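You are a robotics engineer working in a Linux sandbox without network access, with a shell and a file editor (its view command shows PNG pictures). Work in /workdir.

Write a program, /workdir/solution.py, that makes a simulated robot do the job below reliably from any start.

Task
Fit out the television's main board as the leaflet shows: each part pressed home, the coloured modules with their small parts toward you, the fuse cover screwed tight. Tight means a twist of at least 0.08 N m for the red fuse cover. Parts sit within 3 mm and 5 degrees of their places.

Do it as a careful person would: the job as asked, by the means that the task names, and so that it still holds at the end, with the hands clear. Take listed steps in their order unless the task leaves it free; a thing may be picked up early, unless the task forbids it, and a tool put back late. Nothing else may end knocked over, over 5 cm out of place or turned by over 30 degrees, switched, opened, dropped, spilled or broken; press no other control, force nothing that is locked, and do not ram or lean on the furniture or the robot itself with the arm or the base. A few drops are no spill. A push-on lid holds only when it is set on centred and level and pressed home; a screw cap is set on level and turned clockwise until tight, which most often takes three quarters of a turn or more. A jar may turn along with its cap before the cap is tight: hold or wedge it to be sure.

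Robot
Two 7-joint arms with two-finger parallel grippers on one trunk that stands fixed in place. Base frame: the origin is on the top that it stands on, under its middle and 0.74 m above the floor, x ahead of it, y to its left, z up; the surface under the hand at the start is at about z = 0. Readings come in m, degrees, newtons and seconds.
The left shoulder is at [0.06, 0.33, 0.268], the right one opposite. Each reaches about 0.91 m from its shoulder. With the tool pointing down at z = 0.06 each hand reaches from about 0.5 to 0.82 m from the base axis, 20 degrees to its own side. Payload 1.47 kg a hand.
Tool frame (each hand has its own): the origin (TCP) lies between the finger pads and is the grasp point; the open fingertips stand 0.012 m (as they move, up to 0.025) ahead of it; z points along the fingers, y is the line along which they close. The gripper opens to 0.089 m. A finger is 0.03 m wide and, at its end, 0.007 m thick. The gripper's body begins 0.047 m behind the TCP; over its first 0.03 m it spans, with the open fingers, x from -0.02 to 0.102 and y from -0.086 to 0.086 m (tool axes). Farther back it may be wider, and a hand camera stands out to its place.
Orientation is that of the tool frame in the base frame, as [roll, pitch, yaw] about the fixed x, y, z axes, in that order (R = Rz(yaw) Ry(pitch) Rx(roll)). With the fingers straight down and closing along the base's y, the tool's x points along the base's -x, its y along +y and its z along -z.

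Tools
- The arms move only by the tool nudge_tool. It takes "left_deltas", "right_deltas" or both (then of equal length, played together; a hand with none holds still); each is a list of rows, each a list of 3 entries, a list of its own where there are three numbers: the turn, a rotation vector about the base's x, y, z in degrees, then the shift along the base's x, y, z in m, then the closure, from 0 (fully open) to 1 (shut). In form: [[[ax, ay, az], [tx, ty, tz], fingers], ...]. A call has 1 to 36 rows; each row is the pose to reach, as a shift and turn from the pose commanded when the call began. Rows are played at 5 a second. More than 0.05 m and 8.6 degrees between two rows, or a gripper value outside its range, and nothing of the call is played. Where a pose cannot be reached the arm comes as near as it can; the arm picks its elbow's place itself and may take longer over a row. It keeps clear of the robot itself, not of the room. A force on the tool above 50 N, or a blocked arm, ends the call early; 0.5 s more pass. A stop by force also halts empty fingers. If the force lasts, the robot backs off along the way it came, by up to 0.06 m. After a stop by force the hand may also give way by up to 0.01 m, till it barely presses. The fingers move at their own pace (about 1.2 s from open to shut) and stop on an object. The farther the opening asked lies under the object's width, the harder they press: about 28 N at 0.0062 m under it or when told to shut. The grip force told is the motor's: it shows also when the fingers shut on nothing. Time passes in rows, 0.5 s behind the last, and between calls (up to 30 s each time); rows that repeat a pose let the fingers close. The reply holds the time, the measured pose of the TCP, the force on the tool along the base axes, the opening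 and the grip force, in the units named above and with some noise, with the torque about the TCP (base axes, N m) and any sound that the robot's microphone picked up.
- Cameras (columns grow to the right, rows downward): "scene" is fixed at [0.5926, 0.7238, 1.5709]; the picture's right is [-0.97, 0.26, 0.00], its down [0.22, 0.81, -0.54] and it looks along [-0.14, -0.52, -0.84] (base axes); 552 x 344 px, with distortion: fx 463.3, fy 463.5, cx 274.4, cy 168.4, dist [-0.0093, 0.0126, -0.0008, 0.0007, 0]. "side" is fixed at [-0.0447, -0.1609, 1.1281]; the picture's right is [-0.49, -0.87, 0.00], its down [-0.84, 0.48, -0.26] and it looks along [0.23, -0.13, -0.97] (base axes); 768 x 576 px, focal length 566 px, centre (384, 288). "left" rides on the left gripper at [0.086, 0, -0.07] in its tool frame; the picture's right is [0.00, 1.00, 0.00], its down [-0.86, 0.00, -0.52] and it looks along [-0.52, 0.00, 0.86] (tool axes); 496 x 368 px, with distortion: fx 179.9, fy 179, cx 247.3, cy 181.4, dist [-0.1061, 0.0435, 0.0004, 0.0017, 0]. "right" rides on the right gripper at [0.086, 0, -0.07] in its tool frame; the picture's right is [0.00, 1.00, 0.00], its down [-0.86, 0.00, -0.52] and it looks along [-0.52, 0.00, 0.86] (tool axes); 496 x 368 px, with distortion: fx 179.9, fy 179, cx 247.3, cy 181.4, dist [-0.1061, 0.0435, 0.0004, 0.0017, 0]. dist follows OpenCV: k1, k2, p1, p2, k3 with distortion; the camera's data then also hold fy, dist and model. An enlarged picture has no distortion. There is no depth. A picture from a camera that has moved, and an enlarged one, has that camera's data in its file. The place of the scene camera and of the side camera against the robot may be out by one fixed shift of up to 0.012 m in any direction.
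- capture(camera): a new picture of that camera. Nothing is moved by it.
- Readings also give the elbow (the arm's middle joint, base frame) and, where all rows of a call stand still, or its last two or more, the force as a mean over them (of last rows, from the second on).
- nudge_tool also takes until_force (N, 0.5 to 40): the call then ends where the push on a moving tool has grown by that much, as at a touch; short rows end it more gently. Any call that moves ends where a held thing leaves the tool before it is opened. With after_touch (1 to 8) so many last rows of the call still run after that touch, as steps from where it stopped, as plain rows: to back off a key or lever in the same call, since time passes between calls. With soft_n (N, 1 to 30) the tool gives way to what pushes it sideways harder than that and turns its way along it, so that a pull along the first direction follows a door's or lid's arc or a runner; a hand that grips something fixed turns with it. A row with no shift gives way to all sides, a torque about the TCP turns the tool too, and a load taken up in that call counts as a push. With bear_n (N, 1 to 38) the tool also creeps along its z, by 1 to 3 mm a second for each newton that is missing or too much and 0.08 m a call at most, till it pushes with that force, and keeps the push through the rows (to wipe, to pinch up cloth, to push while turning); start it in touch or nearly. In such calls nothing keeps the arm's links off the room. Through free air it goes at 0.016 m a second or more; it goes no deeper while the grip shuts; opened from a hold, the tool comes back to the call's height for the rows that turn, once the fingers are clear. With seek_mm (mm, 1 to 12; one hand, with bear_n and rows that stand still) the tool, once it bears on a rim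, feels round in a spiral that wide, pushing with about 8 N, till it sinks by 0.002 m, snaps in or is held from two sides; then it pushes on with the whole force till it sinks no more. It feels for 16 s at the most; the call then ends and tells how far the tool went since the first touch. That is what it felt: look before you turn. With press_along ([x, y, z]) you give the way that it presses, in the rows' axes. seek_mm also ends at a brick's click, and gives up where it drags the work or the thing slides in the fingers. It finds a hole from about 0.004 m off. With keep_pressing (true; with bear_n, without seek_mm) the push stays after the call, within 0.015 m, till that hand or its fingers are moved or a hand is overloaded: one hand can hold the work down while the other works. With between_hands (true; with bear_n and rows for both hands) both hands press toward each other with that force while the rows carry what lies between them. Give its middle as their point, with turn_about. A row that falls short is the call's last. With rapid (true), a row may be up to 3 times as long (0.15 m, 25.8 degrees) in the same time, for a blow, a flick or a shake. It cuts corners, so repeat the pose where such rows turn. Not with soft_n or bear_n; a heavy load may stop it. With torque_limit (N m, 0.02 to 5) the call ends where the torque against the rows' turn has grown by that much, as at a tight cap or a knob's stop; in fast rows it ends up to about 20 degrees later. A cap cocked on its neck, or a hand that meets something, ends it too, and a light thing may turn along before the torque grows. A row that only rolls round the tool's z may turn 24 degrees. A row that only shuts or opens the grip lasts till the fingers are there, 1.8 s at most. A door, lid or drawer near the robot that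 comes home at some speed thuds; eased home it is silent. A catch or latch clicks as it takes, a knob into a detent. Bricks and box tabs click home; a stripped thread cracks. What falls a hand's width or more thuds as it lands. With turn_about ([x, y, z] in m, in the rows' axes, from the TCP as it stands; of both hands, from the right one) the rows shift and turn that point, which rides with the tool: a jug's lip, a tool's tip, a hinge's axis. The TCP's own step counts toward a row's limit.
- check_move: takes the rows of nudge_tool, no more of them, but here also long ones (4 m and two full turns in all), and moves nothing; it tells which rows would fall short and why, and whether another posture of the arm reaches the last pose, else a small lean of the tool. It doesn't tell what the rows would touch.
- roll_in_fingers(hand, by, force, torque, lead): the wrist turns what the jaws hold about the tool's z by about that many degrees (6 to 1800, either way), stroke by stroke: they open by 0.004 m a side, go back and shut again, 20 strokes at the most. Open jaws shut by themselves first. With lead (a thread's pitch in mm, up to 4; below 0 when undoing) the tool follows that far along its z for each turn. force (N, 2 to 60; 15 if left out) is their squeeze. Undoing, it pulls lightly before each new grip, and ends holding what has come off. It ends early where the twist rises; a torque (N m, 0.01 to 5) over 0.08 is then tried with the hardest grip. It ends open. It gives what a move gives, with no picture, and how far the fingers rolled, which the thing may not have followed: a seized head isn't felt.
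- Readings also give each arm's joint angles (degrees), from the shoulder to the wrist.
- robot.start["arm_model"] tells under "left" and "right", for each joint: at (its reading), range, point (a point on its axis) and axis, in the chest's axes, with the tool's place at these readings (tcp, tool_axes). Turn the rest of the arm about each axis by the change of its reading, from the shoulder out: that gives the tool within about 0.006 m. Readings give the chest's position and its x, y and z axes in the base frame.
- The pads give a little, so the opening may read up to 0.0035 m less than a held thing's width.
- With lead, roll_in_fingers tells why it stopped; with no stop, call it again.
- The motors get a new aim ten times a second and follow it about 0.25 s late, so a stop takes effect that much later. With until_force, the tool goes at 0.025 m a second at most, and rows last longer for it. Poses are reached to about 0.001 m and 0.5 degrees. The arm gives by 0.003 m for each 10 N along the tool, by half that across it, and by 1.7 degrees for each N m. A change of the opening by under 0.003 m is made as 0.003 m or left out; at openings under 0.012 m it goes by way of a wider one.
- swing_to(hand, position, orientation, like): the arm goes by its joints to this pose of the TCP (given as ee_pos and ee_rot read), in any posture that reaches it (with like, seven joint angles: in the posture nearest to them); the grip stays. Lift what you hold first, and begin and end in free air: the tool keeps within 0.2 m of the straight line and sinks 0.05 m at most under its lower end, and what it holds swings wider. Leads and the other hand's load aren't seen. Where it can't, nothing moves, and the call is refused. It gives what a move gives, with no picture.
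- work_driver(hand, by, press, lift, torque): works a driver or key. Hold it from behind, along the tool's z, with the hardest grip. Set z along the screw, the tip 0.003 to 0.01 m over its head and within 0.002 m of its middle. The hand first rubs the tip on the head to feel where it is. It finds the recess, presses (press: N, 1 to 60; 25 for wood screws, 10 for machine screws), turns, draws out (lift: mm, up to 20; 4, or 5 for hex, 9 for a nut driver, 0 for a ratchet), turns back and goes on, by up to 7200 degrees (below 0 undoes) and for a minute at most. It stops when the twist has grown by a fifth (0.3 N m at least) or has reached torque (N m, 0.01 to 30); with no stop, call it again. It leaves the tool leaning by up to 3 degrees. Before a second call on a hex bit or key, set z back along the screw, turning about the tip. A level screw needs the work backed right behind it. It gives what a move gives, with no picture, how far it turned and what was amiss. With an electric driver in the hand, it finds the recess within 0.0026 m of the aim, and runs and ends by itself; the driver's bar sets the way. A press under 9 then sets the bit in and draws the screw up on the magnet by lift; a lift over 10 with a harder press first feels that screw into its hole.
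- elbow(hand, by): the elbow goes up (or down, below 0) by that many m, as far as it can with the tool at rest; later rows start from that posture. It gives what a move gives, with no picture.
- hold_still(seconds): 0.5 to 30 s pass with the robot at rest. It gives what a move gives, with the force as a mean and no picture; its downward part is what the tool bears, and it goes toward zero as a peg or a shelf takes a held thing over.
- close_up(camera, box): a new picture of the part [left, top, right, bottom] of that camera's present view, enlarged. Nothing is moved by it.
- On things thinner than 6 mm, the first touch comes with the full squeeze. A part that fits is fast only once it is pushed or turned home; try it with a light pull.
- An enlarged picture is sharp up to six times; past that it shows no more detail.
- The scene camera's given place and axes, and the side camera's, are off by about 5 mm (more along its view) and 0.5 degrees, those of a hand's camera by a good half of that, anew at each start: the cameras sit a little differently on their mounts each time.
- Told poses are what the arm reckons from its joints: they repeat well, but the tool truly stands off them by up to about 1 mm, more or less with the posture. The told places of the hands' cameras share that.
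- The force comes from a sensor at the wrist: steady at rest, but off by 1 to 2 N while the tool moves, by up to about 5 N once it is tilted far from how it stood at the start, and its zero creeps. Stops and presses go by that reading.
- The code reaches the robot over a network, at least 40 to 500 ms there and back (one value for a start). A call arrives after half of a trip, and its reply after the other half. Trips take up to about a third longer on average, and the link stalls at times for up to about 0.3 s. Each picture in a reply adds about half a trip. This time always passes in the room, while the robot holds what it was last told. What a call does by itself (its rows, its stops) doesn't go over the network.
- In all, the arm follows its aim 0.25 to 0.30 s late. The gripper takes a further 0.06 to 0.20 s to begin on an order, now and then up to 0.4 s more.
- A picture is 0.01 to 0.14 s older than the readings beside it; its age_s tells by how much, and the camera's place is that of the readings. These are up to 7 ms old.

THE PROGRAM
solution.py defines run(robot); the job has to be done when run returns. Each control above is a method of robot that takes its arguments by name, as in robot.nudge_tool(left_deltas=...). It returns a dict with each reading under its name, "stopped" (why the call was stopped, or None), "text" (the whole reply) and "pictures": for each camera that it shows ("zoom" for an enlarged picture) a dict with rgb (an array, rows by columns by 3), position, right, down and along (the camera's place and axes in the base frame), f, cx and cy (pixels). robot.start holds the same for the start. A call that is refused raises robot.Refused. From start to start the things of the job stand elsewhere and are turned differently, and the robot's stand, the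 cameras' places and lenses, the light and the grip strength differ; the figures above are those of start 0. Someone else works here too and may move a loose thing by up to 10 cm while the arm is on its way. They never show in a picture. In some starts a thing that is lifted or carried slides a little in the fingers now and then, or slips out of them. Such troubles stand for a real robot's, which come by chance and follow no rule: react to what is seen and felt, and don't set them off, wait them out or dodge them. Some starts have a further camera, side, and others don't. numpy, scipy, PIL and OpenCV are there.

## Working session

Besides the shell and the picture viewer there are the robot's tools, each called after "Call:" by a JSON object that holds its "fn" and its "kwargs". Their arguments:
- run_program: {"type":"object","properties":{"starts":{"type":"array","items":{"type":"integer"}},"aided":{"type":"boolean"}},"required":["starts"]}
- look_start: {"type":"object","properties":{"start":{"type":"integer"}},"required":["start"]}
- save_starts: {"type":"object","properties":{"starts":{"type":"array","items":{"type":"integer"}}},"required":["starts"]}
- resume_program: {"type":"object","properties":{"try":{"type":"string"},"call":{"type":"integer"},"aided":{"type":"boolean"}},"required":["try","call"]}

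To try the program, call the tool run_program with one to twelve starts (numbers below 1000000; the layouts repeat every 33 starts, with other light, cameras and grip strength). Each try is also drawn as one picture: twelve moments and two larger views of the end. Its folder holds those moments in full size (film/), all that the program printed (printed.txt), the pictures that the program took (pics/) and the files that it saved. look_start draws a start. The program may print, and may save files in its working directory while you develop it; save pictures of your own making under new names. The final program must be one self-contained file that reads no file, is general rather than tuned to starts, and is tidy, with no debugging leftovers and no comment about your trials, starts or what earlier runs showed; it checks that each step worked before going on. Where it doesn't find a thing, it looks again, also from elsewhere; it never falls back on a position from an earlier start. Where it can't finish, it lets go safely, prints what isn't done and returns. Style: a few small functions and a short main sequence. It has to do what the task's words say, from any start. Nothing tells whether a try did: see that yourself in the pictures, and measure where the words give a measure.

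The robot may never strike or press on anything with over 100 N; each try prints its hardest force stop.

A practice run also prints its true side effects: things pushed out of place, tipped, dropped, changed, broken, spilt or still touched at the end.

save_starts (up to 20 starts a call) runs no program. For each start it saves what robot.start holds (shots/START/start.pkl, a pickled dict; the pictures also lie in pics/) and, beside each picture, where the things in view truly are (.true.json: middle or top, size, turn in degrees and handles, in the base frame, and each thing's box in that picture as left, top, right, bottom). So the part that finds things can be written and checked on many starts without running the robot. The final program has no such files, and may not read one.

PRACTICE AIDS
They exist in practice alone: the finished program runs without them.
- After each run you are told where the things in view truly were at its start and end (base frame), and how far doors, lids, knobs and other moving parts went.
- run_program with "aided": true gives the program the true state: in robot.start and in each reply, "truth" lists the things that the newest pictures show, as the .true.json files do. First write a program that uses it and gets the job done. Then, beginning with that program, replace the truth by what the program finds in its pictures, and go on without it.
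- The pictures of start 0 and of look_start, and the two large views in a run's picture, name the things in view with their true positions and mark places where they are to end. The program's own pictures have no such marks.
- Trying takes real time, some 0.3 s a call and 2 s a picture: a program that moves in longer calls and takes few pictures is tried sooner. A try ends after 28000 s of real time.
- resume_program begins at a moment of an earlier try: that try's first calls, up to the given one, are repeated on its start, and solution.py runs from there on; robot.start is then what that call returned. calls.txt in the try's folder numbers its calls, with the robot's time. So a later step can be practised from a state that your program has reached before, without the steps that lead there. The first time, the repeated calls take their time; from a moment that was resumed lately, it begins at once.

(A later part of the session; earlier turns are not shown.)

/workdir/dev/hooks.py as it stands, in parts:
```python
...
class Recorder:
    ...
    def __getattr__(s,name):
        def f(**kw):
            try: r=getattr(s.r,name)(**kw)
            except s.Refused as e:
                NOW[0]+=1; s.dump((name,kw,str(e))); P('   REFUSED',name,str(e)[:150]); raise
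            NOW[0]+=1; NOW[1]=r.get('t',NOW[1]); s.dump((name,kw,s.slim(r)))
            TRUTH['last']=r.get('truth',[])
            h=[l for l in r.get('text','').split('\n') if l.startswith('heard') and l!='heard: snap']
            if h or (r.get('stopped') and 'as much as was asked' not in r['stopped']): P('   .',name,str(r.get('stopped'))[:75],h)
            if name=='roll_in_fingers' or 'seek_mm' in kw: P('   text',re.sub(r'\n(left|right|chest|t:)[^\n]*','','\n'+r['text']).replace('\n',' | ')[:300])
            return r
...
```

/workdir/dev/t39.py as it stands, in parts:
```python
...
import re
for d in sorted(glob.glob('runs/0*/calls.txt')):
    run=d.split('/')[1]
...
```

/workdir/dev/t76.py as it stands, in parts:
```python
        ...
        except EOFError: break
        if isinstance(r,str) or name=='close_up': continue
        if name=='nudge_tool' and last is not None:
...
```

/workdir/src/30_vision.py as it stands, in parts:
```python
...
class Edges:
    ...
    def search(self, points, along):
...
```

View /workdir/dev/m.png

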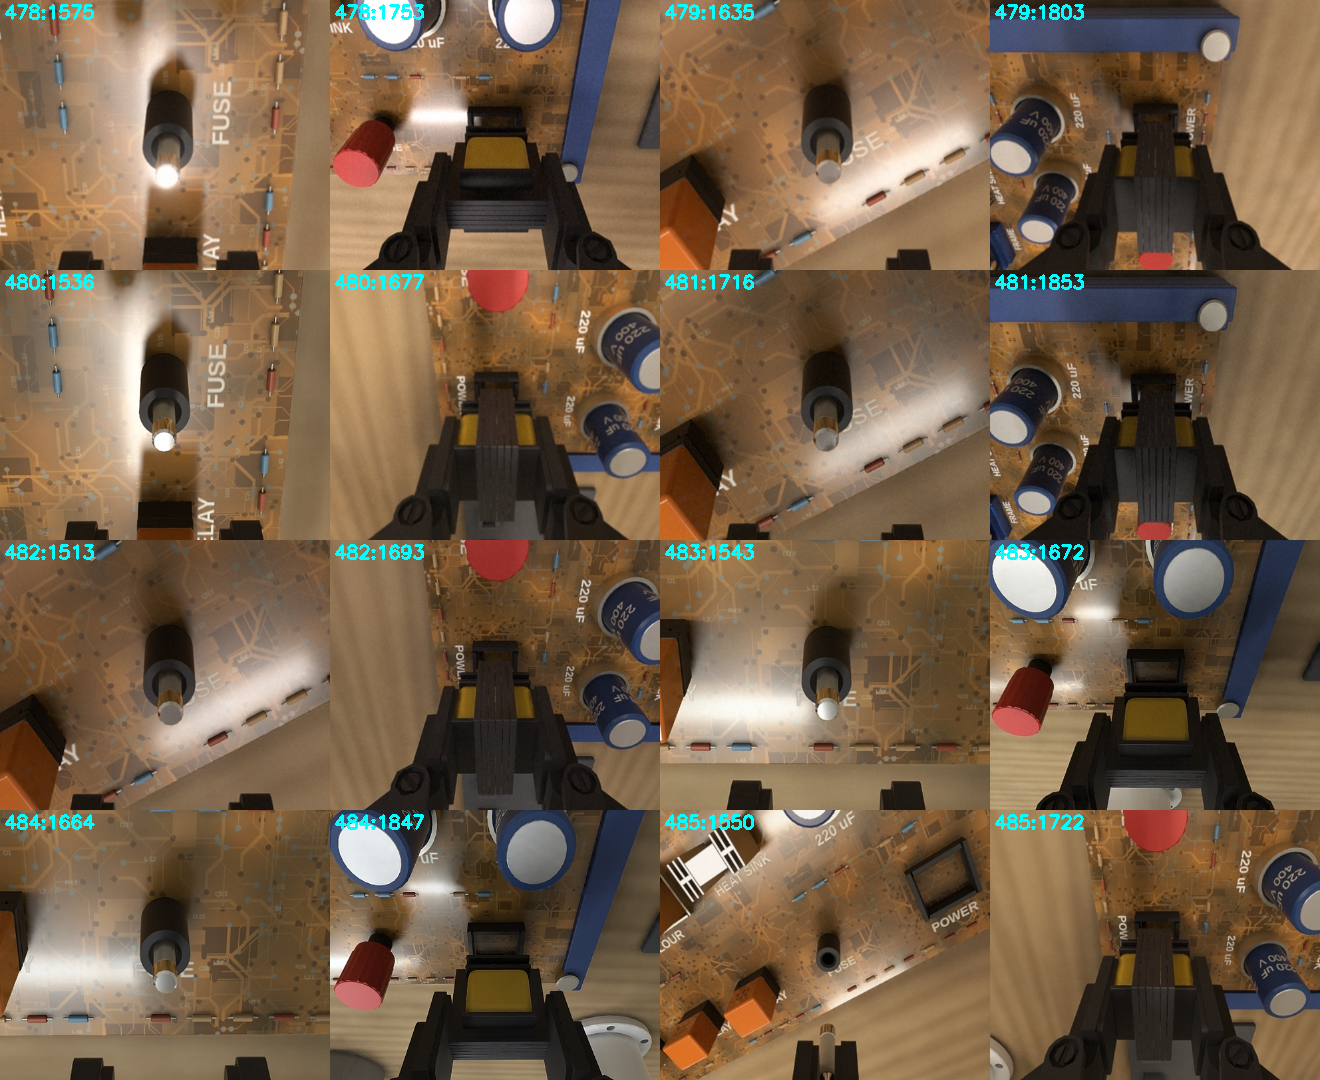

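```bash
cd /workdir && cat > dev/ends.py <<'E'
# ends.py NNN: for each run of a batch, the pictures after the fuse cover was screwed -> dev/m.png
import sys, glob, re, cv2, numpy as np
rows=[]
for d in sorted(glob.glob(f'/workdir/runs/{sys.argv[1]}_*')):
    calls=[l.split() for l in open(d+'/calls.txt')]
    last=max(i for i,c in enumerate(calls) if 'roll_in_fingers' in c)
    before=sum('close_up' in c for c in calls[:last])
    zs=sorted(int(re.search(r'/(\d+)_zoom.png',p).group(1)) for p in glob.glob(d+'/pics/*_zoom.png'))
    print(d[-3:],len(zs),sum('close_up' in c for c in calls))
    im=cv2.resize(cv2.imread(f'{d}/pics/{zs[before]:03d}_zoom.png'),(330,270)); cv2.putText(im,f'{d[-3:]}',(4,18),0,.6,(255,255,0),2); rows.append(im)
    im=cv2.imread(sorted(glob.glob(d+'/film/*.png'))[-1]); rows.append(cv2.resize(im,(330,270)))
while len(rows)%4: rows.append(rows[0]*0)
cv2.imwrite('/workdir/dev/m.png',np.vstack([np.hstack(rows[i:i+4]) for i in range(0,len(rows),4)]))
E
python3 dev/ends.py 034
```

```text
478 273 273
479 280 280
480 259 259
481 290 290
482 263 263
483 256 256
484 284 284
485 277 277
```

View /workdir/dev/m.png

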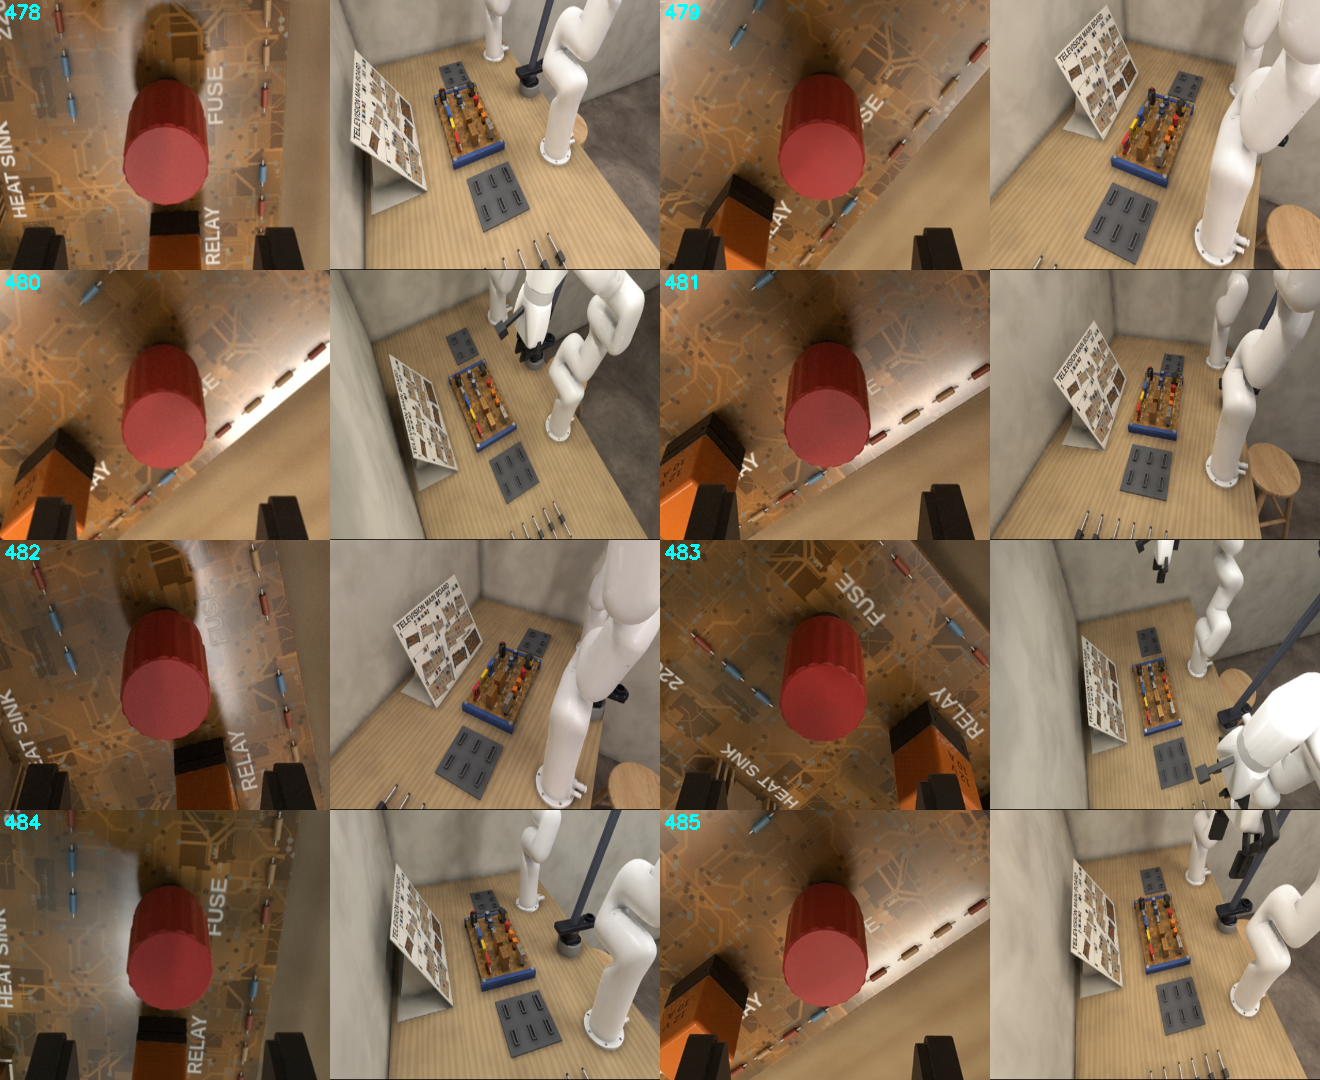

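Call:
{"fn": "run_program", "kwargs": {"starts": [486,487,488,489,490,491,492,493], "aided": false}}

```text
start 486: the program ran to its end; ended at 2575 s after 1603 calls; force stops 0; side effects: none; picture: runs/035_start486/film.png
truly, at the start (base frame, m): long fuse middle [0.287, -0.325, 0.022], turned -90.0 degrees; copper shield can middle [0.45, 0.272, 0.028], turned -58.0 degrees; copper shield can middle [0.567, 0.291, 0.027], turned 93.0 degrees; red plug-in module middle [0.347, 0.342, 0.032], turned -90.0 degrees; yellow plug-in module middle [0.287, 0.428, 0.032], turned -90.0 degrees; blue plug-in module middle [0.407, 0.428, 0.032], turned -90.0 degrees; green plug-in module middle [0.407, 0.342, 0.032], turned -90.0 degrees; white plug-in module middle [0.347, 0.428, 0.032], turned -90.0 degrees; tuner module middle [0.218, -0.002, 0.009], turned -71.0 degrees; orange relay middle [0.404, -0.279, 0.013], turned 82.0 degrees; orange relay middle [0.166, -0.116, 0.009], turned 50.0 degrees; flyback transformer middle [0.278, -0.423, 0.016], turned -34.0 degrees; power transformer middle [0.423, -0.184, 0.018], turned -88.0 degrees; smoothing capacitor middle [0.548, -0.284, 0.012], turned -172.0 degrees; smoothing capacitor middle [0.329, -0.148, 0.012], turned 144.0 degrees; heat sink middle [0.377, -0.403, 0.009], turned 89.0 degrees
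truly, at the end (base frame, m): long fuse middle [0.294, 0.015, 0.046], turned -52.0 degrees; copper shield can middle [0.365, 0.105, 0.055], turned -90.0 degrees; copper shield can middle [0.365, 0.182, 0.055], turned 90.0 degrees; red plug-in module middle [0.432, 0.185, 0.054], turned -90.0 degrees; yellow plug-in module middle [0.432, 0.118, 0.054], turned -90.0 degrees; blue plug-in module middle [0.432, 0.051, 0.054], turned -90.0 degrees; green plug-in module middle [0.365, 0.182, 0.054], turned -89.0 degrees; white plug-in module middle [0.365, 0.105, 0.054], turned -90.0 degrees; tuner module middle [0.294, 0.18, 0.053], turned -90.0 degrees; orange relay middle [0.294, 0.068, 0.047], turned -90.0 degrees; orange relay middle [0.294, 0.115, 0.047], turned -90.0 degrees; flyback transformer middle [0.433, -0.068, 0.06], turned -90.0 degrees; power transformer middle [0.294, -0.058, 0.052], turned -90.0 degrees; smoothing capacitor middle [0.365, -0.07, 0.049], turned 58.0 degrees; smoothing capacitor middle [0.365, -0.018, 0.049], turned -179.0 degrees; heat sink middle [0.365, 0.038, 0.045], turned 90.0 degrees

start 487: the program ran to its end; ended at 2545 s after 1633 calls; force stops 0; side effects: none; picture: runs/035_start487/film.png
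truly, at the start (base frame, m): long fuse middle [0.287, -0.325, 0.022], turned -90.0 degrees; copper shield can middle [0.133, 0.524, 0.027], turned -59.0 degrees; copper shield can middle [0.476, 0.257, 0.027], turned 5.0 degrees; red plug-in module middle [0.347, 0.342, 0.032], turned -90.0 degrees; yellow plug-in module middle [0.287, 0.428, 0.032], turned -90.0 degrees; blue plug-in module middle [0.407, 0.428, 0.032], turned -90.0 degrees; green plug-in module middle [0.407, 0.342, 0.032], turned -90.0 degrees; white plug-in module middle [0.347, 0.428, 0.032], turned -90.0 degrees; tuner module middle [0.508, 0.515, 0.009], turned 67.0 degrees; orange relay middle [0.251, -0.303, 0.013], turned -175.0 degrees; orange relay middle [0.237, 0.024, 0.009], turned -171.0 degrees; flyback transformer middle [0.636, -0.302, 0.016], turned -138.0 degrees; power transformer middle [0.183, -0.374, 0.018], turned -99.0 degrees; smoothing capacitor middle [0.513, -0.309, 0.012], turned -32.0 degrees; smoothing capacitor middle [0.195, -0.161, 0.012], turned 88.0 degrees; heat sink middle [0.606, -0.189, 0.009], turned 136.0 degrees
truly, at the end (base frame, m): long fuse middle [0.294, 0.015, 0.046], turned -68.0 degrees; copper shield can middle [0.365, 0.182, 0.055], turned -90.0 degrees; copper shield can middle [0.365, 0.105, 0.055], turned -90.0 degrees; red plug-in module middle [0.432, 0.185, 0.054], turned -90.0 degrees; yellow plug-in module middle [0.432, 0.118, 0.054], turned -89.0 degrees; blue plug-in module middle [0.432, 0.051, 0.054], turned -90.0 degrees; green plug-in module middle [0.365, 0.182, 0.054], turned -90.0 degrees; white plug-in module middle [0.365, 0.105, 0.054], turned -90.0 degrees; tuner module middle [0.294, 0.18, 0.053], turned -90.0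 degrees; orange relay middle [0.294, 0.068, 0.047], turned -90.0 degrees; orange relay middle [0.294, 0.115, 0.048], turned -90.0 degrees; flyback transformer middle [0.432, -0.068, 0.059], turned 90.0 degrees; power transformer middle [0.294, -0.058, 0.052], turned 90.0 degrees; smoothing capacitor middle [0.365, -0.07, 0.049], turned 64.0 degrees; smoothing capacitor middle [0.365, -0.018, 0.049], turned -30.0 degrees; heat sink middle [0.432, -0.01, 0.045], turned 89.0 degrees

start 488: the program ran to its end; ended at 3014 s after 1909 calls; force stops 0; side effects: none; picture: runs/035_start488/film.png
truly, at the start (base frame, m): long fuse middle [0.287, -0.425, 0.022], turned -90.0 degrees; copper shield can middle [0.491, 0.343, 0.027], turned 135.0 degrees; copper shield can middle [0.522, 0.229, 0.027], turned -68.0 degrees; red plug-in module middle [0.347, 0.242, 0.032], turned -90.0 degrees; yellow plug-in module middle [0.287, 0.328, 0.032], turned -90.0 degrees; blue plug-in module middle [0.407, 0.328, 0.032], turned -90.0 degrees; green plug-in module middle [0.407, 0.242, 0.032], turned -90.0 degrees; white plug-in module middle [0.347, 0.328, 0.032], turned -90.0 degrees; tuner module middle [0.234, 0.377, 0.012], turned -153.0 degrees; orange relay middle [0.48, -0.453, 0.009], turned 8.0 degrees; orange relay middle [0.243, -0.113, 0.009], turned -47.0 degrees; flyback transformer middle [0.5, -0.155, 0.016], turned 48.0 degrees; power transformer middle [0.247, -0.354, 0.022], turned -33.0 degrees; smoothing capacitor middle [0.126, -0.172, 0.012], turned 141.0 degrees; smoothing capacitor middle [0.207, -0.496, 0.012], turned 109.0 degrees; heat sink middle [0.529, -0.345, 0.009], turned 64.0 degrees
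truly, at the end (base frame, m): long fuse middle [0.294, -0.085, 0.046], turned -30.0 degrees; copper shield can middle [0.365, 0.082, 0.055], turned 90.0 degrees; copper shield can middle [0.365, 0.005, 0.055], turned -90.0 degrees; red plug-in module middle [0.432, 0.085, 0.054], turned -91.0 degrees; yellow plug-in module middle [0.432, 0.018, 0.054], turned -90.0 degrees; blue plug-in module middle [0.432, -0.049, 0.054], turned -90.0 degrees; green plug-in module middle [0.365, 0.082, 0.054], turned -90.0 degrees; white plug-in module middle [0.365, 0.005, 0.054], turned -90.0 degrees; tuner module middle [0.295, 0.08, 0.053], turned 90.0 degrees; orange relay middle [0.295, -0.032, 0.047], turned 90.0 degrees; orange relay middle [0.294, 0.015, 0.047], turned -90.0 degrees; flyback transformer middle [0.432, -0.168, 0.059], turned 91.0 degrees; power transformer middle [0.294, -0.158, 0.052], turned -90.0 degrees; smoothing capacitor middle [0.365, -0.118, 0.049], turned 4.0 degrees; smoothing capacitor middle [0.365, -0.17, 0.049], turned 59.0 degrees; heat sink middle [0.365, -0.062, 0.045], turned 90.0 degrees

start 489: the program ran to its end; ended at 2729 s after 1738 calls; force stops 0; side effects: none; picture: runs/035_start489/film.png
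truly, at the start (base frame, m): long fuse middle [0.287, -0.325, 0.022], turned -90.0 degrees; copper shield can middle [0.504, 0.285, 0.027], turned -86.0 degrees; copper shield can middle [0.518, 0.166, 0.027], turned 103.0 degrees; red plug-in module middle [0.347, 0.342, 0.032], turned -90.0 degrees; yellow plug-in module middle [0.287, 0.428, 0.032], turned -90.0 degrees; blue plug-in module middle [0.407, 0.428, 0.032], turned -90.0 degrees; green plug-in module middle [0.407, 0.342, 0.032], turned -90.0 degrees; white plug-in module middle [0.347, 0.428, 0.032], turned -90.0 degrees; tuner module middle [0.324, 0.276, 0.013], turned 82.0 degrees; orange relay middle [0.547, -0.344, 0.009], turned 82.0 degrees; orange relay middle [0.344, -0.4, 0.009], turned 88.0 degrees; flyback transformer middle [0.249, -0.192, 0.019], turned -37.0 degrees; power transformer middle [0.414, -0.457, 0.018], turned 91.0 degrees; smoothing capacitor middle [0.512, -0.058, 0.012], turned 144.0 degrees; smoothing capacitor middle [0.098, -0.207, 0.012], turned -176.0 degrees; heat sink middle [0.481, -0.207, 0.009], turned 175.0 degrees
truly, at the end (base frame, m): long fuse middle [0.294, 0.015, 0.046], turned -19.0 degrees; copper shield can middle [0.365, 0.182, 0.055], turned -90.0 degrees; copper shield can middle [0.365, 0.105, 0.055], turned 90.0 degrees; red plug-in module middle [0.432, 0.186, 0.054], turned -91.0 degrees; yellow plug-in module middle [0.432, 0.118, 0.054], turned -90.0 degrees; blue plug-in module middle [0.432, 0.051, 0.054], turned -90.0 degrees; green plug-in module middle [0.365, 0.182, 0.054], turned -90.0 degrees; white plug-in module middle [0.365, 0.105, 0.054], turned -91.0 degrees; tuner module middle [0.294, 0.18, 0.053], turned -90.0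 degrees; orange relay middle [0.294, 0.068, 0.047], turned 90.0 degrees; orange relay middle [0.294, 0.115, 0.047], turned -90.0 degrees; flyback transformer middle [0.432, -0.068, 0.059], turned -90.0 degrees; power transformer middle [0.294, -0.058, 0.052], turned -90.0 degrees; smoothing capacitor middle [0.365, -0.018, 0.049], turned -149.0 degrees; smoothing capacitor middle [0.365, -0.07, 0.049], turned -2.0 degrees; heat sink middle [0.365, 0.038, 0.045], turned -90.0 degrees

start 490: the program ran to its end; ended at 2751 s after 1635 calls; force stops 0; side effects: none; picture: runs/035_start490/film.png
truly, at the start (base frame, m): long fuse middle [0.287, -0.425, 0.022], turned -90.0 degrees; copper shield can middle [0.623, 0.335, 0.027], turned 165.0 degrees; copper shield can middle [0.496, 0.013, 0.027], turned 169.0 degrees; red plug-in module middle [0.347, 0.242, 0.032], turned -90.0 degrees; yellow plug-in module middle [0.287, 0.328, 0.032], turned -90.0 degrees; blue plug-in module middle [0.407, 0.328, 0.032], turned -90.0 degrees; green plug-in module middle [0.407, 0.242, 0.032], turned -90.0 degrees; white plug-in module middle [0.347, 0.328, 0.032], turned -90.0 degrees; tuner module middle [0.121, 0.205, 0.009], turned 6.0 degrees; orange relay middle [0.389, -0.43, 0.015], turned -60.0 degrees; orange relay middle [0.641, -0.37, 0.009], turned 149.0 degrees; flyback transformer middle [0.461, -0.325, 0.016], turned 14.0 degrees; power transformer middle [0.219, -0.264, 0.018], turned -39.0 degrees; smoothing capacitor middle [0.459, -0.392, 0.012], turned -101.0 degrees; smoothing capacitor middle [0.208, -0.479, 0.012], turned 137.0 degrees; heat sink middle [0.218, -0.119, 0.009], turned 161.0 degrees
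truly, at the end (base frame, m): long fuse middle [0.294, -0.085, 0.046], turned -30.0 degrees; copper shield can middle [0.365, 0.082, 0.055], turned 90.0 degrees; copper shield can middle [0.365, 0.005, 0.055], turned 90.0 degrees; red plug-in module middle [0.432, 0.085, 0.054], turned -90.0 degrees; yellow plug-in module middle [0.432, 0.018, 0.054], turned -91.0 degrees; blue plug-in module middle [0.432, -0.049, 0.054], turned -89.0 degrees; green plug-in module middle [0.365, 0.082, 0.054], turned -90.0 degrees; white plug-in module middle [0.365, 0.005, 0.054], turned -91.0 degrees; tuner module middle [0.294, 0.08, 0.053], turned 90.0 degrees; orange relay middle [0.294, 0.015, 0.047], turned -91.0 degrees; orange relay middle [0.294, -0.032, 0.047], turned 90.0 degrees; flyback transformer middle [0.432, -0.168, 0.059], turned -90.0 degrees; power transformer middle [0.294, -0.158, 0.052], turned -90.0 degrees; smoothing capacitor middle [0.365, -0.118, 0.049], turned -119.0 degrees; smoothing capacitor middle [0.365, -0.17, 0.049], turned 60.0 degrees; heat sink middle [0.365, -0.062, 0.045], turned -89.0 degrees

start 491: the program ran to its end; ended at 2658 s after 1692 calls; force stops 0; side effects: none; picture: runs/035_start491/film.png
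truly, at the start (base frame, m): long fuse middle [0.287, -0.325, 0.022], turned -90.0 degrees; copper shield can middle [0.166, 0.444, 0.027], turned -18.0 degrees; copper shield can middle [0.536, 0.284, 0.027], turned 29.0 degrees; red plug-in module middle [0.347, 0.342, 0.032], turned -90.0 degrees; yellow plug-in module middle [0.287, 0.428, 0.032], turned -90.0 degrees; blue plug-in module middle [0.407, 0.428, 0.032], turned -90.0 degrees; green plug-in module middle [0.407, 0.342, 0.032], turned -90.0 degrees; white plug-in module middle [0.347, 0.428, 0.032], turned -90.0 degrees; tuner module middle [0.198, 0.138, 0.009], turned 91.0 degrees; orange relay middle [0.534, -0.033, 0.009], turned -173.0 degrees; orange relay middle [0.08, -0.138, 0.009], turned 36.0 degrees; flyback transformer middle [0.187, 0.041, 0.016], turned -6.0 degrees; power transformer middle [0.296, -0.371, 0.021], turned 88.0 degrees; smoothing capacitor middle [0.447, -0.198, 0.012], turned -159.0 degrees; smoothing capacitor middle [0.238, -0.272, 0.012], turned 128.0 degrees; heat sink middle [0.32, -0.435, 0.009], turned -106.0 degrees
truly, at the end (base frame, m): long fuse middle [0.294, 0.015, 0.046], turned -30.0 degrees; copper shield can middle [0.365, 0.182, 0.055], turned 90.0 degrees; copper shield can middle [0.365, 0.105, 0.055], turned -90.0 degrees; red plug-in module middle [0.432, 0.185, 0.054], turned -90.0 degrees; yellow plug-in module middle [0.432, 0.118, 0.054], turned -90.0 degrees; blue plug-in module middle [0.432, 0.051, 0.054], turned -90.0 degrees; green plug-in module middle [0.365, 0.182, 0.054], turned -90.0 degrees; white plug-in module middle [0.365, 0.105, 0.054], turned -90.0 degrees; tuner module middle [0.294, 0.18, 0.053], turned -90.0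 degrees; orange relay middle [0.294, 0.115, 0.047], turned 90.0 degrees; orange relay middle [0.294, 0.068, 0.047], turned -90.0 degrees; flyback transformer middle [0.432, -0.068, 0.059], turned -91.0 degrees; power transformer middle [0.294, -0.058, 0.052], turned -90.0 degrees; smoothing capacitor middle [0.365, -0.018, 0.049], turned -119.0 degrees; smoothing capacitor middle [0.365, -0.07, 0.049], turned -60.0 degrees; heat sink middle [0.365, 0.038, 0.045], turned 90.0 degrees

start 492: the program ran to its end; ended at 3112 s after 1975 calls; force stops 0; side effects: none; picture: runs/035_start492/film.png
truly, at the start (base frame, m): long fuse middle [0.287, -0.325, 0.022], turned -90.0 degrees; copper shield can middle [0.649, 0.414, 0.027], turned -48.0 degrees; copper shield can middle [0.511, 0.233, 0.027], turned -116.0 degrees; red plug-in module middle [0.347, 0.342, 0.032], turned -90.0 degrees; yellow plug-in module middle [0.287, 0.428, 0.032], turned -90.0 degrees; blue plug-in module middle [0.407, 0.428, 0.032], turned -90.0 degrees; green plug-in module middle [0.407, 0.342, 0.032], turned -90.0 degrees; white plug-in module middle [0.347, 0.428, 0.032], turned -90.0 degrees; tuner module middle [0.51, 0.086, 0.009], turned -164.0 degrees; orange relay middle [0.52, -0.107, 0.009], turned 108.0 degrees; orange relay middle [0.572, -0.317, 0.009], turned -109.0 degrees; flyback transformer middle [0.164, -0.039, 0.016], turned -44.0 degrees; power transformer middle [0.484, -0.297, 0.018], turned -150.0 degrees; smoothing capacitor middle [0.456, -0.212, 0.012], turned -88.0 degrees; smoothing capacitor middle [0.608, -0.177, 0.012], turned 149.0 degrees; heat sink middle [0.544, -0.366, 0.009], turned -96.0 degrees
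truly, at the end (base frame, m): long fuse middle [0.294, 0.015, 0.046], turned -62.0 degrees; copper shield can middle [0.365, 0.182, 0.055], turned -90.0 degrees; copper shield can middle [0.365, 0.105, 0.055], turned -90.0 degrees; red plug-in module middle [0.432, 0.185, 0.054], turned -90.0 degrees; yellow plug-in module middle [0.432, 0.118, 0.054], turned -90.0 degrees; blue plug-in module middle [0.432, 0.051, 0.054], turned -90.0 degrees; green plug-in module middle [0.365, 0.182, 0.054], turned -90.0 degrees; white plug-in module middle [0.365, 0.105, 0.054], turned -90.0 degrees; tuner module middle [0.294, 0.18, 0.053], turned 90.0 degrees; orange relay middle [0.294, 0.115, 0.047], turned 90.0 degrees; orange relay middle [0.294, 0.068, 0.047], turned -90.0 degrees; flyback transformer middle [0.432, -0.068, 0.06], turned 90.0 degrees; power transformer middle [0.294, -0.058, 0.052], turned -90.0 degrees; smoothing capacitor middle [0.365, -0.018, 0.049], turned -112.0 degrees; smoothing capacitor middle [0.365, -0.07, 0.049], turned 59.0 degrees; heat sink middle [0.365, 0.038, 0.045], turned 90.0 degrees

start 493: the program ran to its end; ended at 3014 s after 1832 calls; force stops 1, the hardest at 61 N; side effects: none; picture: runs/035_start493/film.png
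truly, at the start (base frame, m): long fuse middle [0.287, -0.525, 0.022], turned -90.0 degrees; copper shield can middle [0.578, 0.119, 0.027], turned -12.0 degrees; copper shield can middle [0.504, -0.078, 0.027], turned -49.0 degrees; red plug-in module middle [0.347, 0.142, 0.032], turned -90.0 degrees; yellow plug-in module middle [0.287, 0.228, 0.032], turned -90.0 degrees; blue plug-in module middle [0.407, 0.228, 0.032], turned -90.0 degrees; green plug-in module middle [0.407, 0.142, 0.032], turned -90.0 degrees; white plug-in module middle [0.347, 0.228, 0.032], turned -90.0 degrees; tuner module middle [0.113, 0.128, 0.009], turned -55.0 degrees; orange relay middle [0.166, -0.375, 0.009], turned 84.0 degrees; orange relay middle [0.293, -0.617, 0.009], turned -176.0 degrees; flyback transformer middle [0.185, -0.45, 0.016], turned -135.0 degrees; power transformer middle [0.442, -0.543, 0.018], turned 91.0 degrees; smoothing capacitor middle [0.186, -0.126, 0.012], turned 61.0 degrees; smoothing capacitor middle [0.4, -0.355, 0.012], turned 77.0 degrees; heat sink middle [0.509, -0.207, 0.009], turned -63.0 degrees
truly, at the end (base frame, m): long fuse middle [0.294, -0.185, 0.046], turned -60.0 degrees; copper shield can middle [0.365, -0.018, 0.055], turned 90.0 degrees; copper shield can middle [0.365, -0.095, 0.055], turned -90.0 degrees; red plug-in module middle [0.432, -0.015, 0.054], turned -90.0 degrees; yellow plug-in module middle [0.432, -0.082, 0.054], turned -90.0 degrees; blue plug-in module middle [0.432, -0.149, 0.054], turned -90.0 degrees; green plug-in module middle [0.365, -0.018, 0.054], turned -90.0 degrees; white plug-in module middle [0.365, -0.095, 0.054], turned -90.0 degrees; tuner module middle [0.294, -0.02, 0.053], turned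 90.0 degrees; orange relay middle [0.294, -0.085, 0.047], turned -90.0 degrees; orange relay middle [0.294, -0.132, 0.047], turned 90.0 degrees; flyback transformer middle [0.433, -0.268, 0.059], turned 90.0 degrees; power transformer middle [0.295, -0.258, 0.052], turned 90.0 degrees; smoothing capacitor middle [0.365, -0.27, 0.049], turned -180.0 degrees; smoothing capacitor middle [0.365, -0.218, 0.049], turned -34.0 degrees; heat sink middle [0.432, -0.21, 0.045], turned -90.0 degrees
```

```bash
cd /workdir && md5sum solution.py runs/035_start493/solution.py && for d in runs/035_*; do echo "$d: printed=$(wc -c < $d/printed.txt)"; done; awk '{$1="";$2="";$3=""; print}' runs/03[45]_*/calls.txt | sort | uniq -c | sort -rn | head -20; python3 dev/ends.py 035; cat dev/hooks.py | head -120
```

```text
507d1905c322119893168ff5c94bcf42  solution.py
507d1905c322119893168ff5c94bcf42  runs/035_start493/solution.py
runs/035_start486: printed=0
runs/035_start487: printed=0
runs/035_start488: printed=0
runs/035_start489: printed=0
runs/035_start490: printed=0
runs/035_start491: printed=0
runs/035_start492: printed=0
runs/035_start493: printed=0
  11960    nudge_tool
  11143    swing_to
   4441    close_up
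     31    roll_in_fingers
486 260 260
487 267 267
488 300 300
489 284 284
490 263 263
491 267 267
492 316 316
493 302 302
# dev only: logging and recording
import sys,time,os,pickle,traceback,functools,re
np.set_printoptions(precision=1,suppress=True,linewidth=220)
REPLAY=globals().get('REPLAY')
LOG=open('log.txt' if not REPLAY else '/tmp/replay.log','w'); NOW=[0,0]; TRUTH={}; TRACE=[]
START=int(os.getcwd().split('start')[-1]) if not REPLAY else REPLAY-132000
def P(*a): print('%4d %5.0f'%tuple(NOW),*a,file=LOG,flush=True)
def S6(A,B,axes=np.eye(3)): s=step_between(A,B); return np.r_[s[:3]@axes*1e3,np.degrees(s[3:]@axes)]
def PS(T,k): return '%s z%s y%s'%(apply(T,k.middle)*1e3,(T[:3,2]*100).round().astype(int),(T[:3,1]*100).round().astype(int))
class Recorder:
    def __init__(s,robot):
        s.r=robot; s.Refused=robot.Refused; s.start=robot.start; s.f=open('rec.pkl','wb') if not REPLAY else None; s.dump(('start',{},s.slim(robot.start,True)))
    def slim(s,r,all=False):
        r=dict(r); r['pictures']={k:{**p,'rgb':cv2.imencode('.png',p['rgb'])[1]} for k,p in r.get('pictures',{}).items() if all or k=='zoom'} if s.f else {}
        return r
    def dump(s,x):
        if s.f: pickle.dump(x,s.f); s.f.flush()
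    def __getattr__(s,name):
        def f(**kw):
            try: r=getattr(s.r,name)(**kw)
            except s.Refused as e:
                NOW[0]+=1; s.dump((name,kw,str(e))); P('   REFUSED',name,str(e)[:150]); raise
            NOW[0]+=1; NOW[1]=r.get('t',NOW[1]); s.dump((name,kw,s.slim(r)))
            TRUTH['last']=r.get('truth',[])
            h=[l for l in r.get('text','').split('\n') if l.startswith('heard') and l!='heard: snap']
            if h or (r.get('stopped') and 'as much as was asked' not in r['stopped']): P('   .',name,str(r.get('stopped'))[:75],h)
            if name=='roll_in_fingers' or 'seek_mm' in kw: P('   text',re.sub(r'\n(left|right|chest|t:)[^\n]*','','\n'+r['text']).replace('\n',' | ')[:300])
            return r
        return f
def near_truth(part):
    ts=[t for t in TRUTH.get('last',[]) if np.linalg.norm(np.array(t['centre'])-part.middle)<.02]
    return ' '.join('T[%s %s %s %s %s]'%(t['name'][:6],(part.middle-t['centre'])*1e3,t['yaw'],t['tilt'],t['foot_top_z']) for t in ts)
def wrap(name,after=None,before=None,owner=None):
    f=getattr(owner,name) if owner else globals()[name]
    def g(*a,**k):
        pre=before(*a,**k) if before else None; t=time.process_time()
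        r=f(*a,**k)
        if after:
            m=after(r,pre,*a,**k)
            if m is not None: P(name+('(%.0fs)'%(time.process_time()-t))*(time.process_time()-t>1.5),m)
        return r
    setattr(owner,name,g) if owner else globals().__setitem__(name,g)
ALIGNS=[]
wrap('align',lambda r,p,*a,**k:ALIGNS.append(r))
wrap('locate_bench',lambda r,p,c:'%s leaflet %s'%(c.board[:3,3]*1e3,(inverse(c.board)@c.leaflet)[:3,3]*1e3))
wrap('calibrate',lambda r,p,c,a:'%s mount %s board %s'%(a.side,S6(np.eye(4),a.mount),S6(np.eye(4),c.board)))
wrap('survey',lambda r,p,c,*a:'missing %s '%[k.name for k in missing(c)]+'; '.join('%s %s'%(q.kind.name[:6],(q.middle*1e3).round().astype(int)) for q in c.parts if not q.home))
PINS=[]
wrap('pinpoint',lambda r,p,k,g,s,tumbled=False:PINS.append('%s%s:%.2f'%(k.name[:3],'*'*tumbled,r[1])))
wrap('inspect',lambda r,p,c,q,ks:'%s %s -> %s (%s)'%(q.kind.name[:9],(q.middle*1e3).round().astype(int),'NOTHING '+near_truth(q) if not r else '%s %s %s'%('' if r.kind is q.kind else 'IS '+r.kind.name,PS(r.pose,r.kind),near_truth(r)),' '.join(PINS)),lambda *a:PINS.clear())
wrap('forget',None,lambda c,q:q in c.parts and sys._getframe(2).f_code.co_name!='inspect' and P('FORGET',q.kind.name,(q.middle*1e3).round(),sys._getframe(2).f_code.co_name),owner=Cell)
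def _mv(m,p,s,*a,**k): return 'NONE' if not m else '%s stopovers %d cost %.1f lean %.0f/%.0f w %.1f open %.0f/%.0f tool %s to %s'%(m.arm.side,m.stopovers,m.put.cost+(m.take.cost if m.take else 0),lean_of(s.start@m.grasp.tool),lean_of(m.put.pose@m.grasp.tool),m.grasp.width*1e3,m.take.opening*1e3 if m.take else 0,m.put.opening*1e3,m.grasp.tool[:3,3]*1e3,m.put.pose[:3,3]*1e3)
wrap('first_move',_mv,owner=Planner); wrap('move_on',_mv,owner=Planner)
wrap('take',lambda r,p,c,q,m:'  sup %.2f %.2f refined %s opening %.1f'%(ALIGNS[-2][1],ALIGNS[-1][1],S6(p,q.pose),m.arm.opening*1e3),lambda c,q,m:q.pose)
wrap('check_hold',lambda r,p,c,a:'  sup %s change %s z%s %s'%('%.2f %.2f'%(ALIGNS[-29][1],max(f[1] for f in ALIGNS[-29:])),S6(inverse(p),inverse(a.grasp.tool)),(a.part.pose[:3,2]*100).round().astype(int),near_truth(a.part)),lambda c,a:a.grasp.tool)
wrap('line_up',lambda r,p,c,a,seat,s:(TRACE.__setitem__(slice(None),[r]),'  sup %.2f socket %s'%(ALIGNS[-1][1],(apply(ALIGNS[-1][0]@inverse(c.board),seat[:3,3])-seat[:3,3])*1e3))[1])
wrap('touch_down',lambda r,p,a,fl,*x:'  by %s force %s over floor %.1f'%(S6(p,a.tcp)[:3],a.force-r,(a.tcp[2,3]-fl)*1e3),lambda a,*x:a.tcp)
STEPLOG=[]
wrap('shift',lambda r,p,a,by:STEPLOG.append((a.tcp[:3,3],a.force)),owner=Arm)
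wrap('press',lambda r,p,a,rest,fl,*x:'  %s %s xy %s left %s'%('SNAP' if a.snapped else 'nosnap',' '.join('%.1f:%.0f'%((x[2]-fl)*1e3-3,F[2]-rest[2]) for x,F in STEPLOG),(a.tcp[:2,3]-p[:2,3])*1e3,a.force-rest),lambda a,*x:(STEPLOG.clear(),a.tcp)[1])
wrap('tighten',lambda r,p,*a:'RESULT fuse cover %s'%r)
wrap('looks_seated',lambda r,p,c,a,q:'  %s sup %.2f misfit %s %s'%(r,ALIGNS[-5][1],misfit(q.kind,ALIGNS[-5][0],q.pose)*[1e3,1e3,1],near_truth(q)))
wrap('press_with_fingertips',lambda r,p,*a:str(r))
wrap('insert',lambda r,p,c,a,put:(p.kind.snaps and looks_seated(c,a,p),'RESULT %s %s'%(p.kind.name,p.home))[1],lambda c,a,put:a.part)
wrap('install',None,lambda c,k,s:P('==== STEP',sum(q.home for q in c.parts),k.name))
_init=Setback.__init__
def _sb(s,m): _init(s,m); P('SETBACK',m)
Setback.__init__=_sb
_run=run
def run(robot):
    t0=time.time()
    try: _run(Recorder(robot))
    except Exception: P(traceback.format_exc())
    finally: P('END wall %.0f cpu %.0f'%(time.time()-t0,time.process_time()))
```

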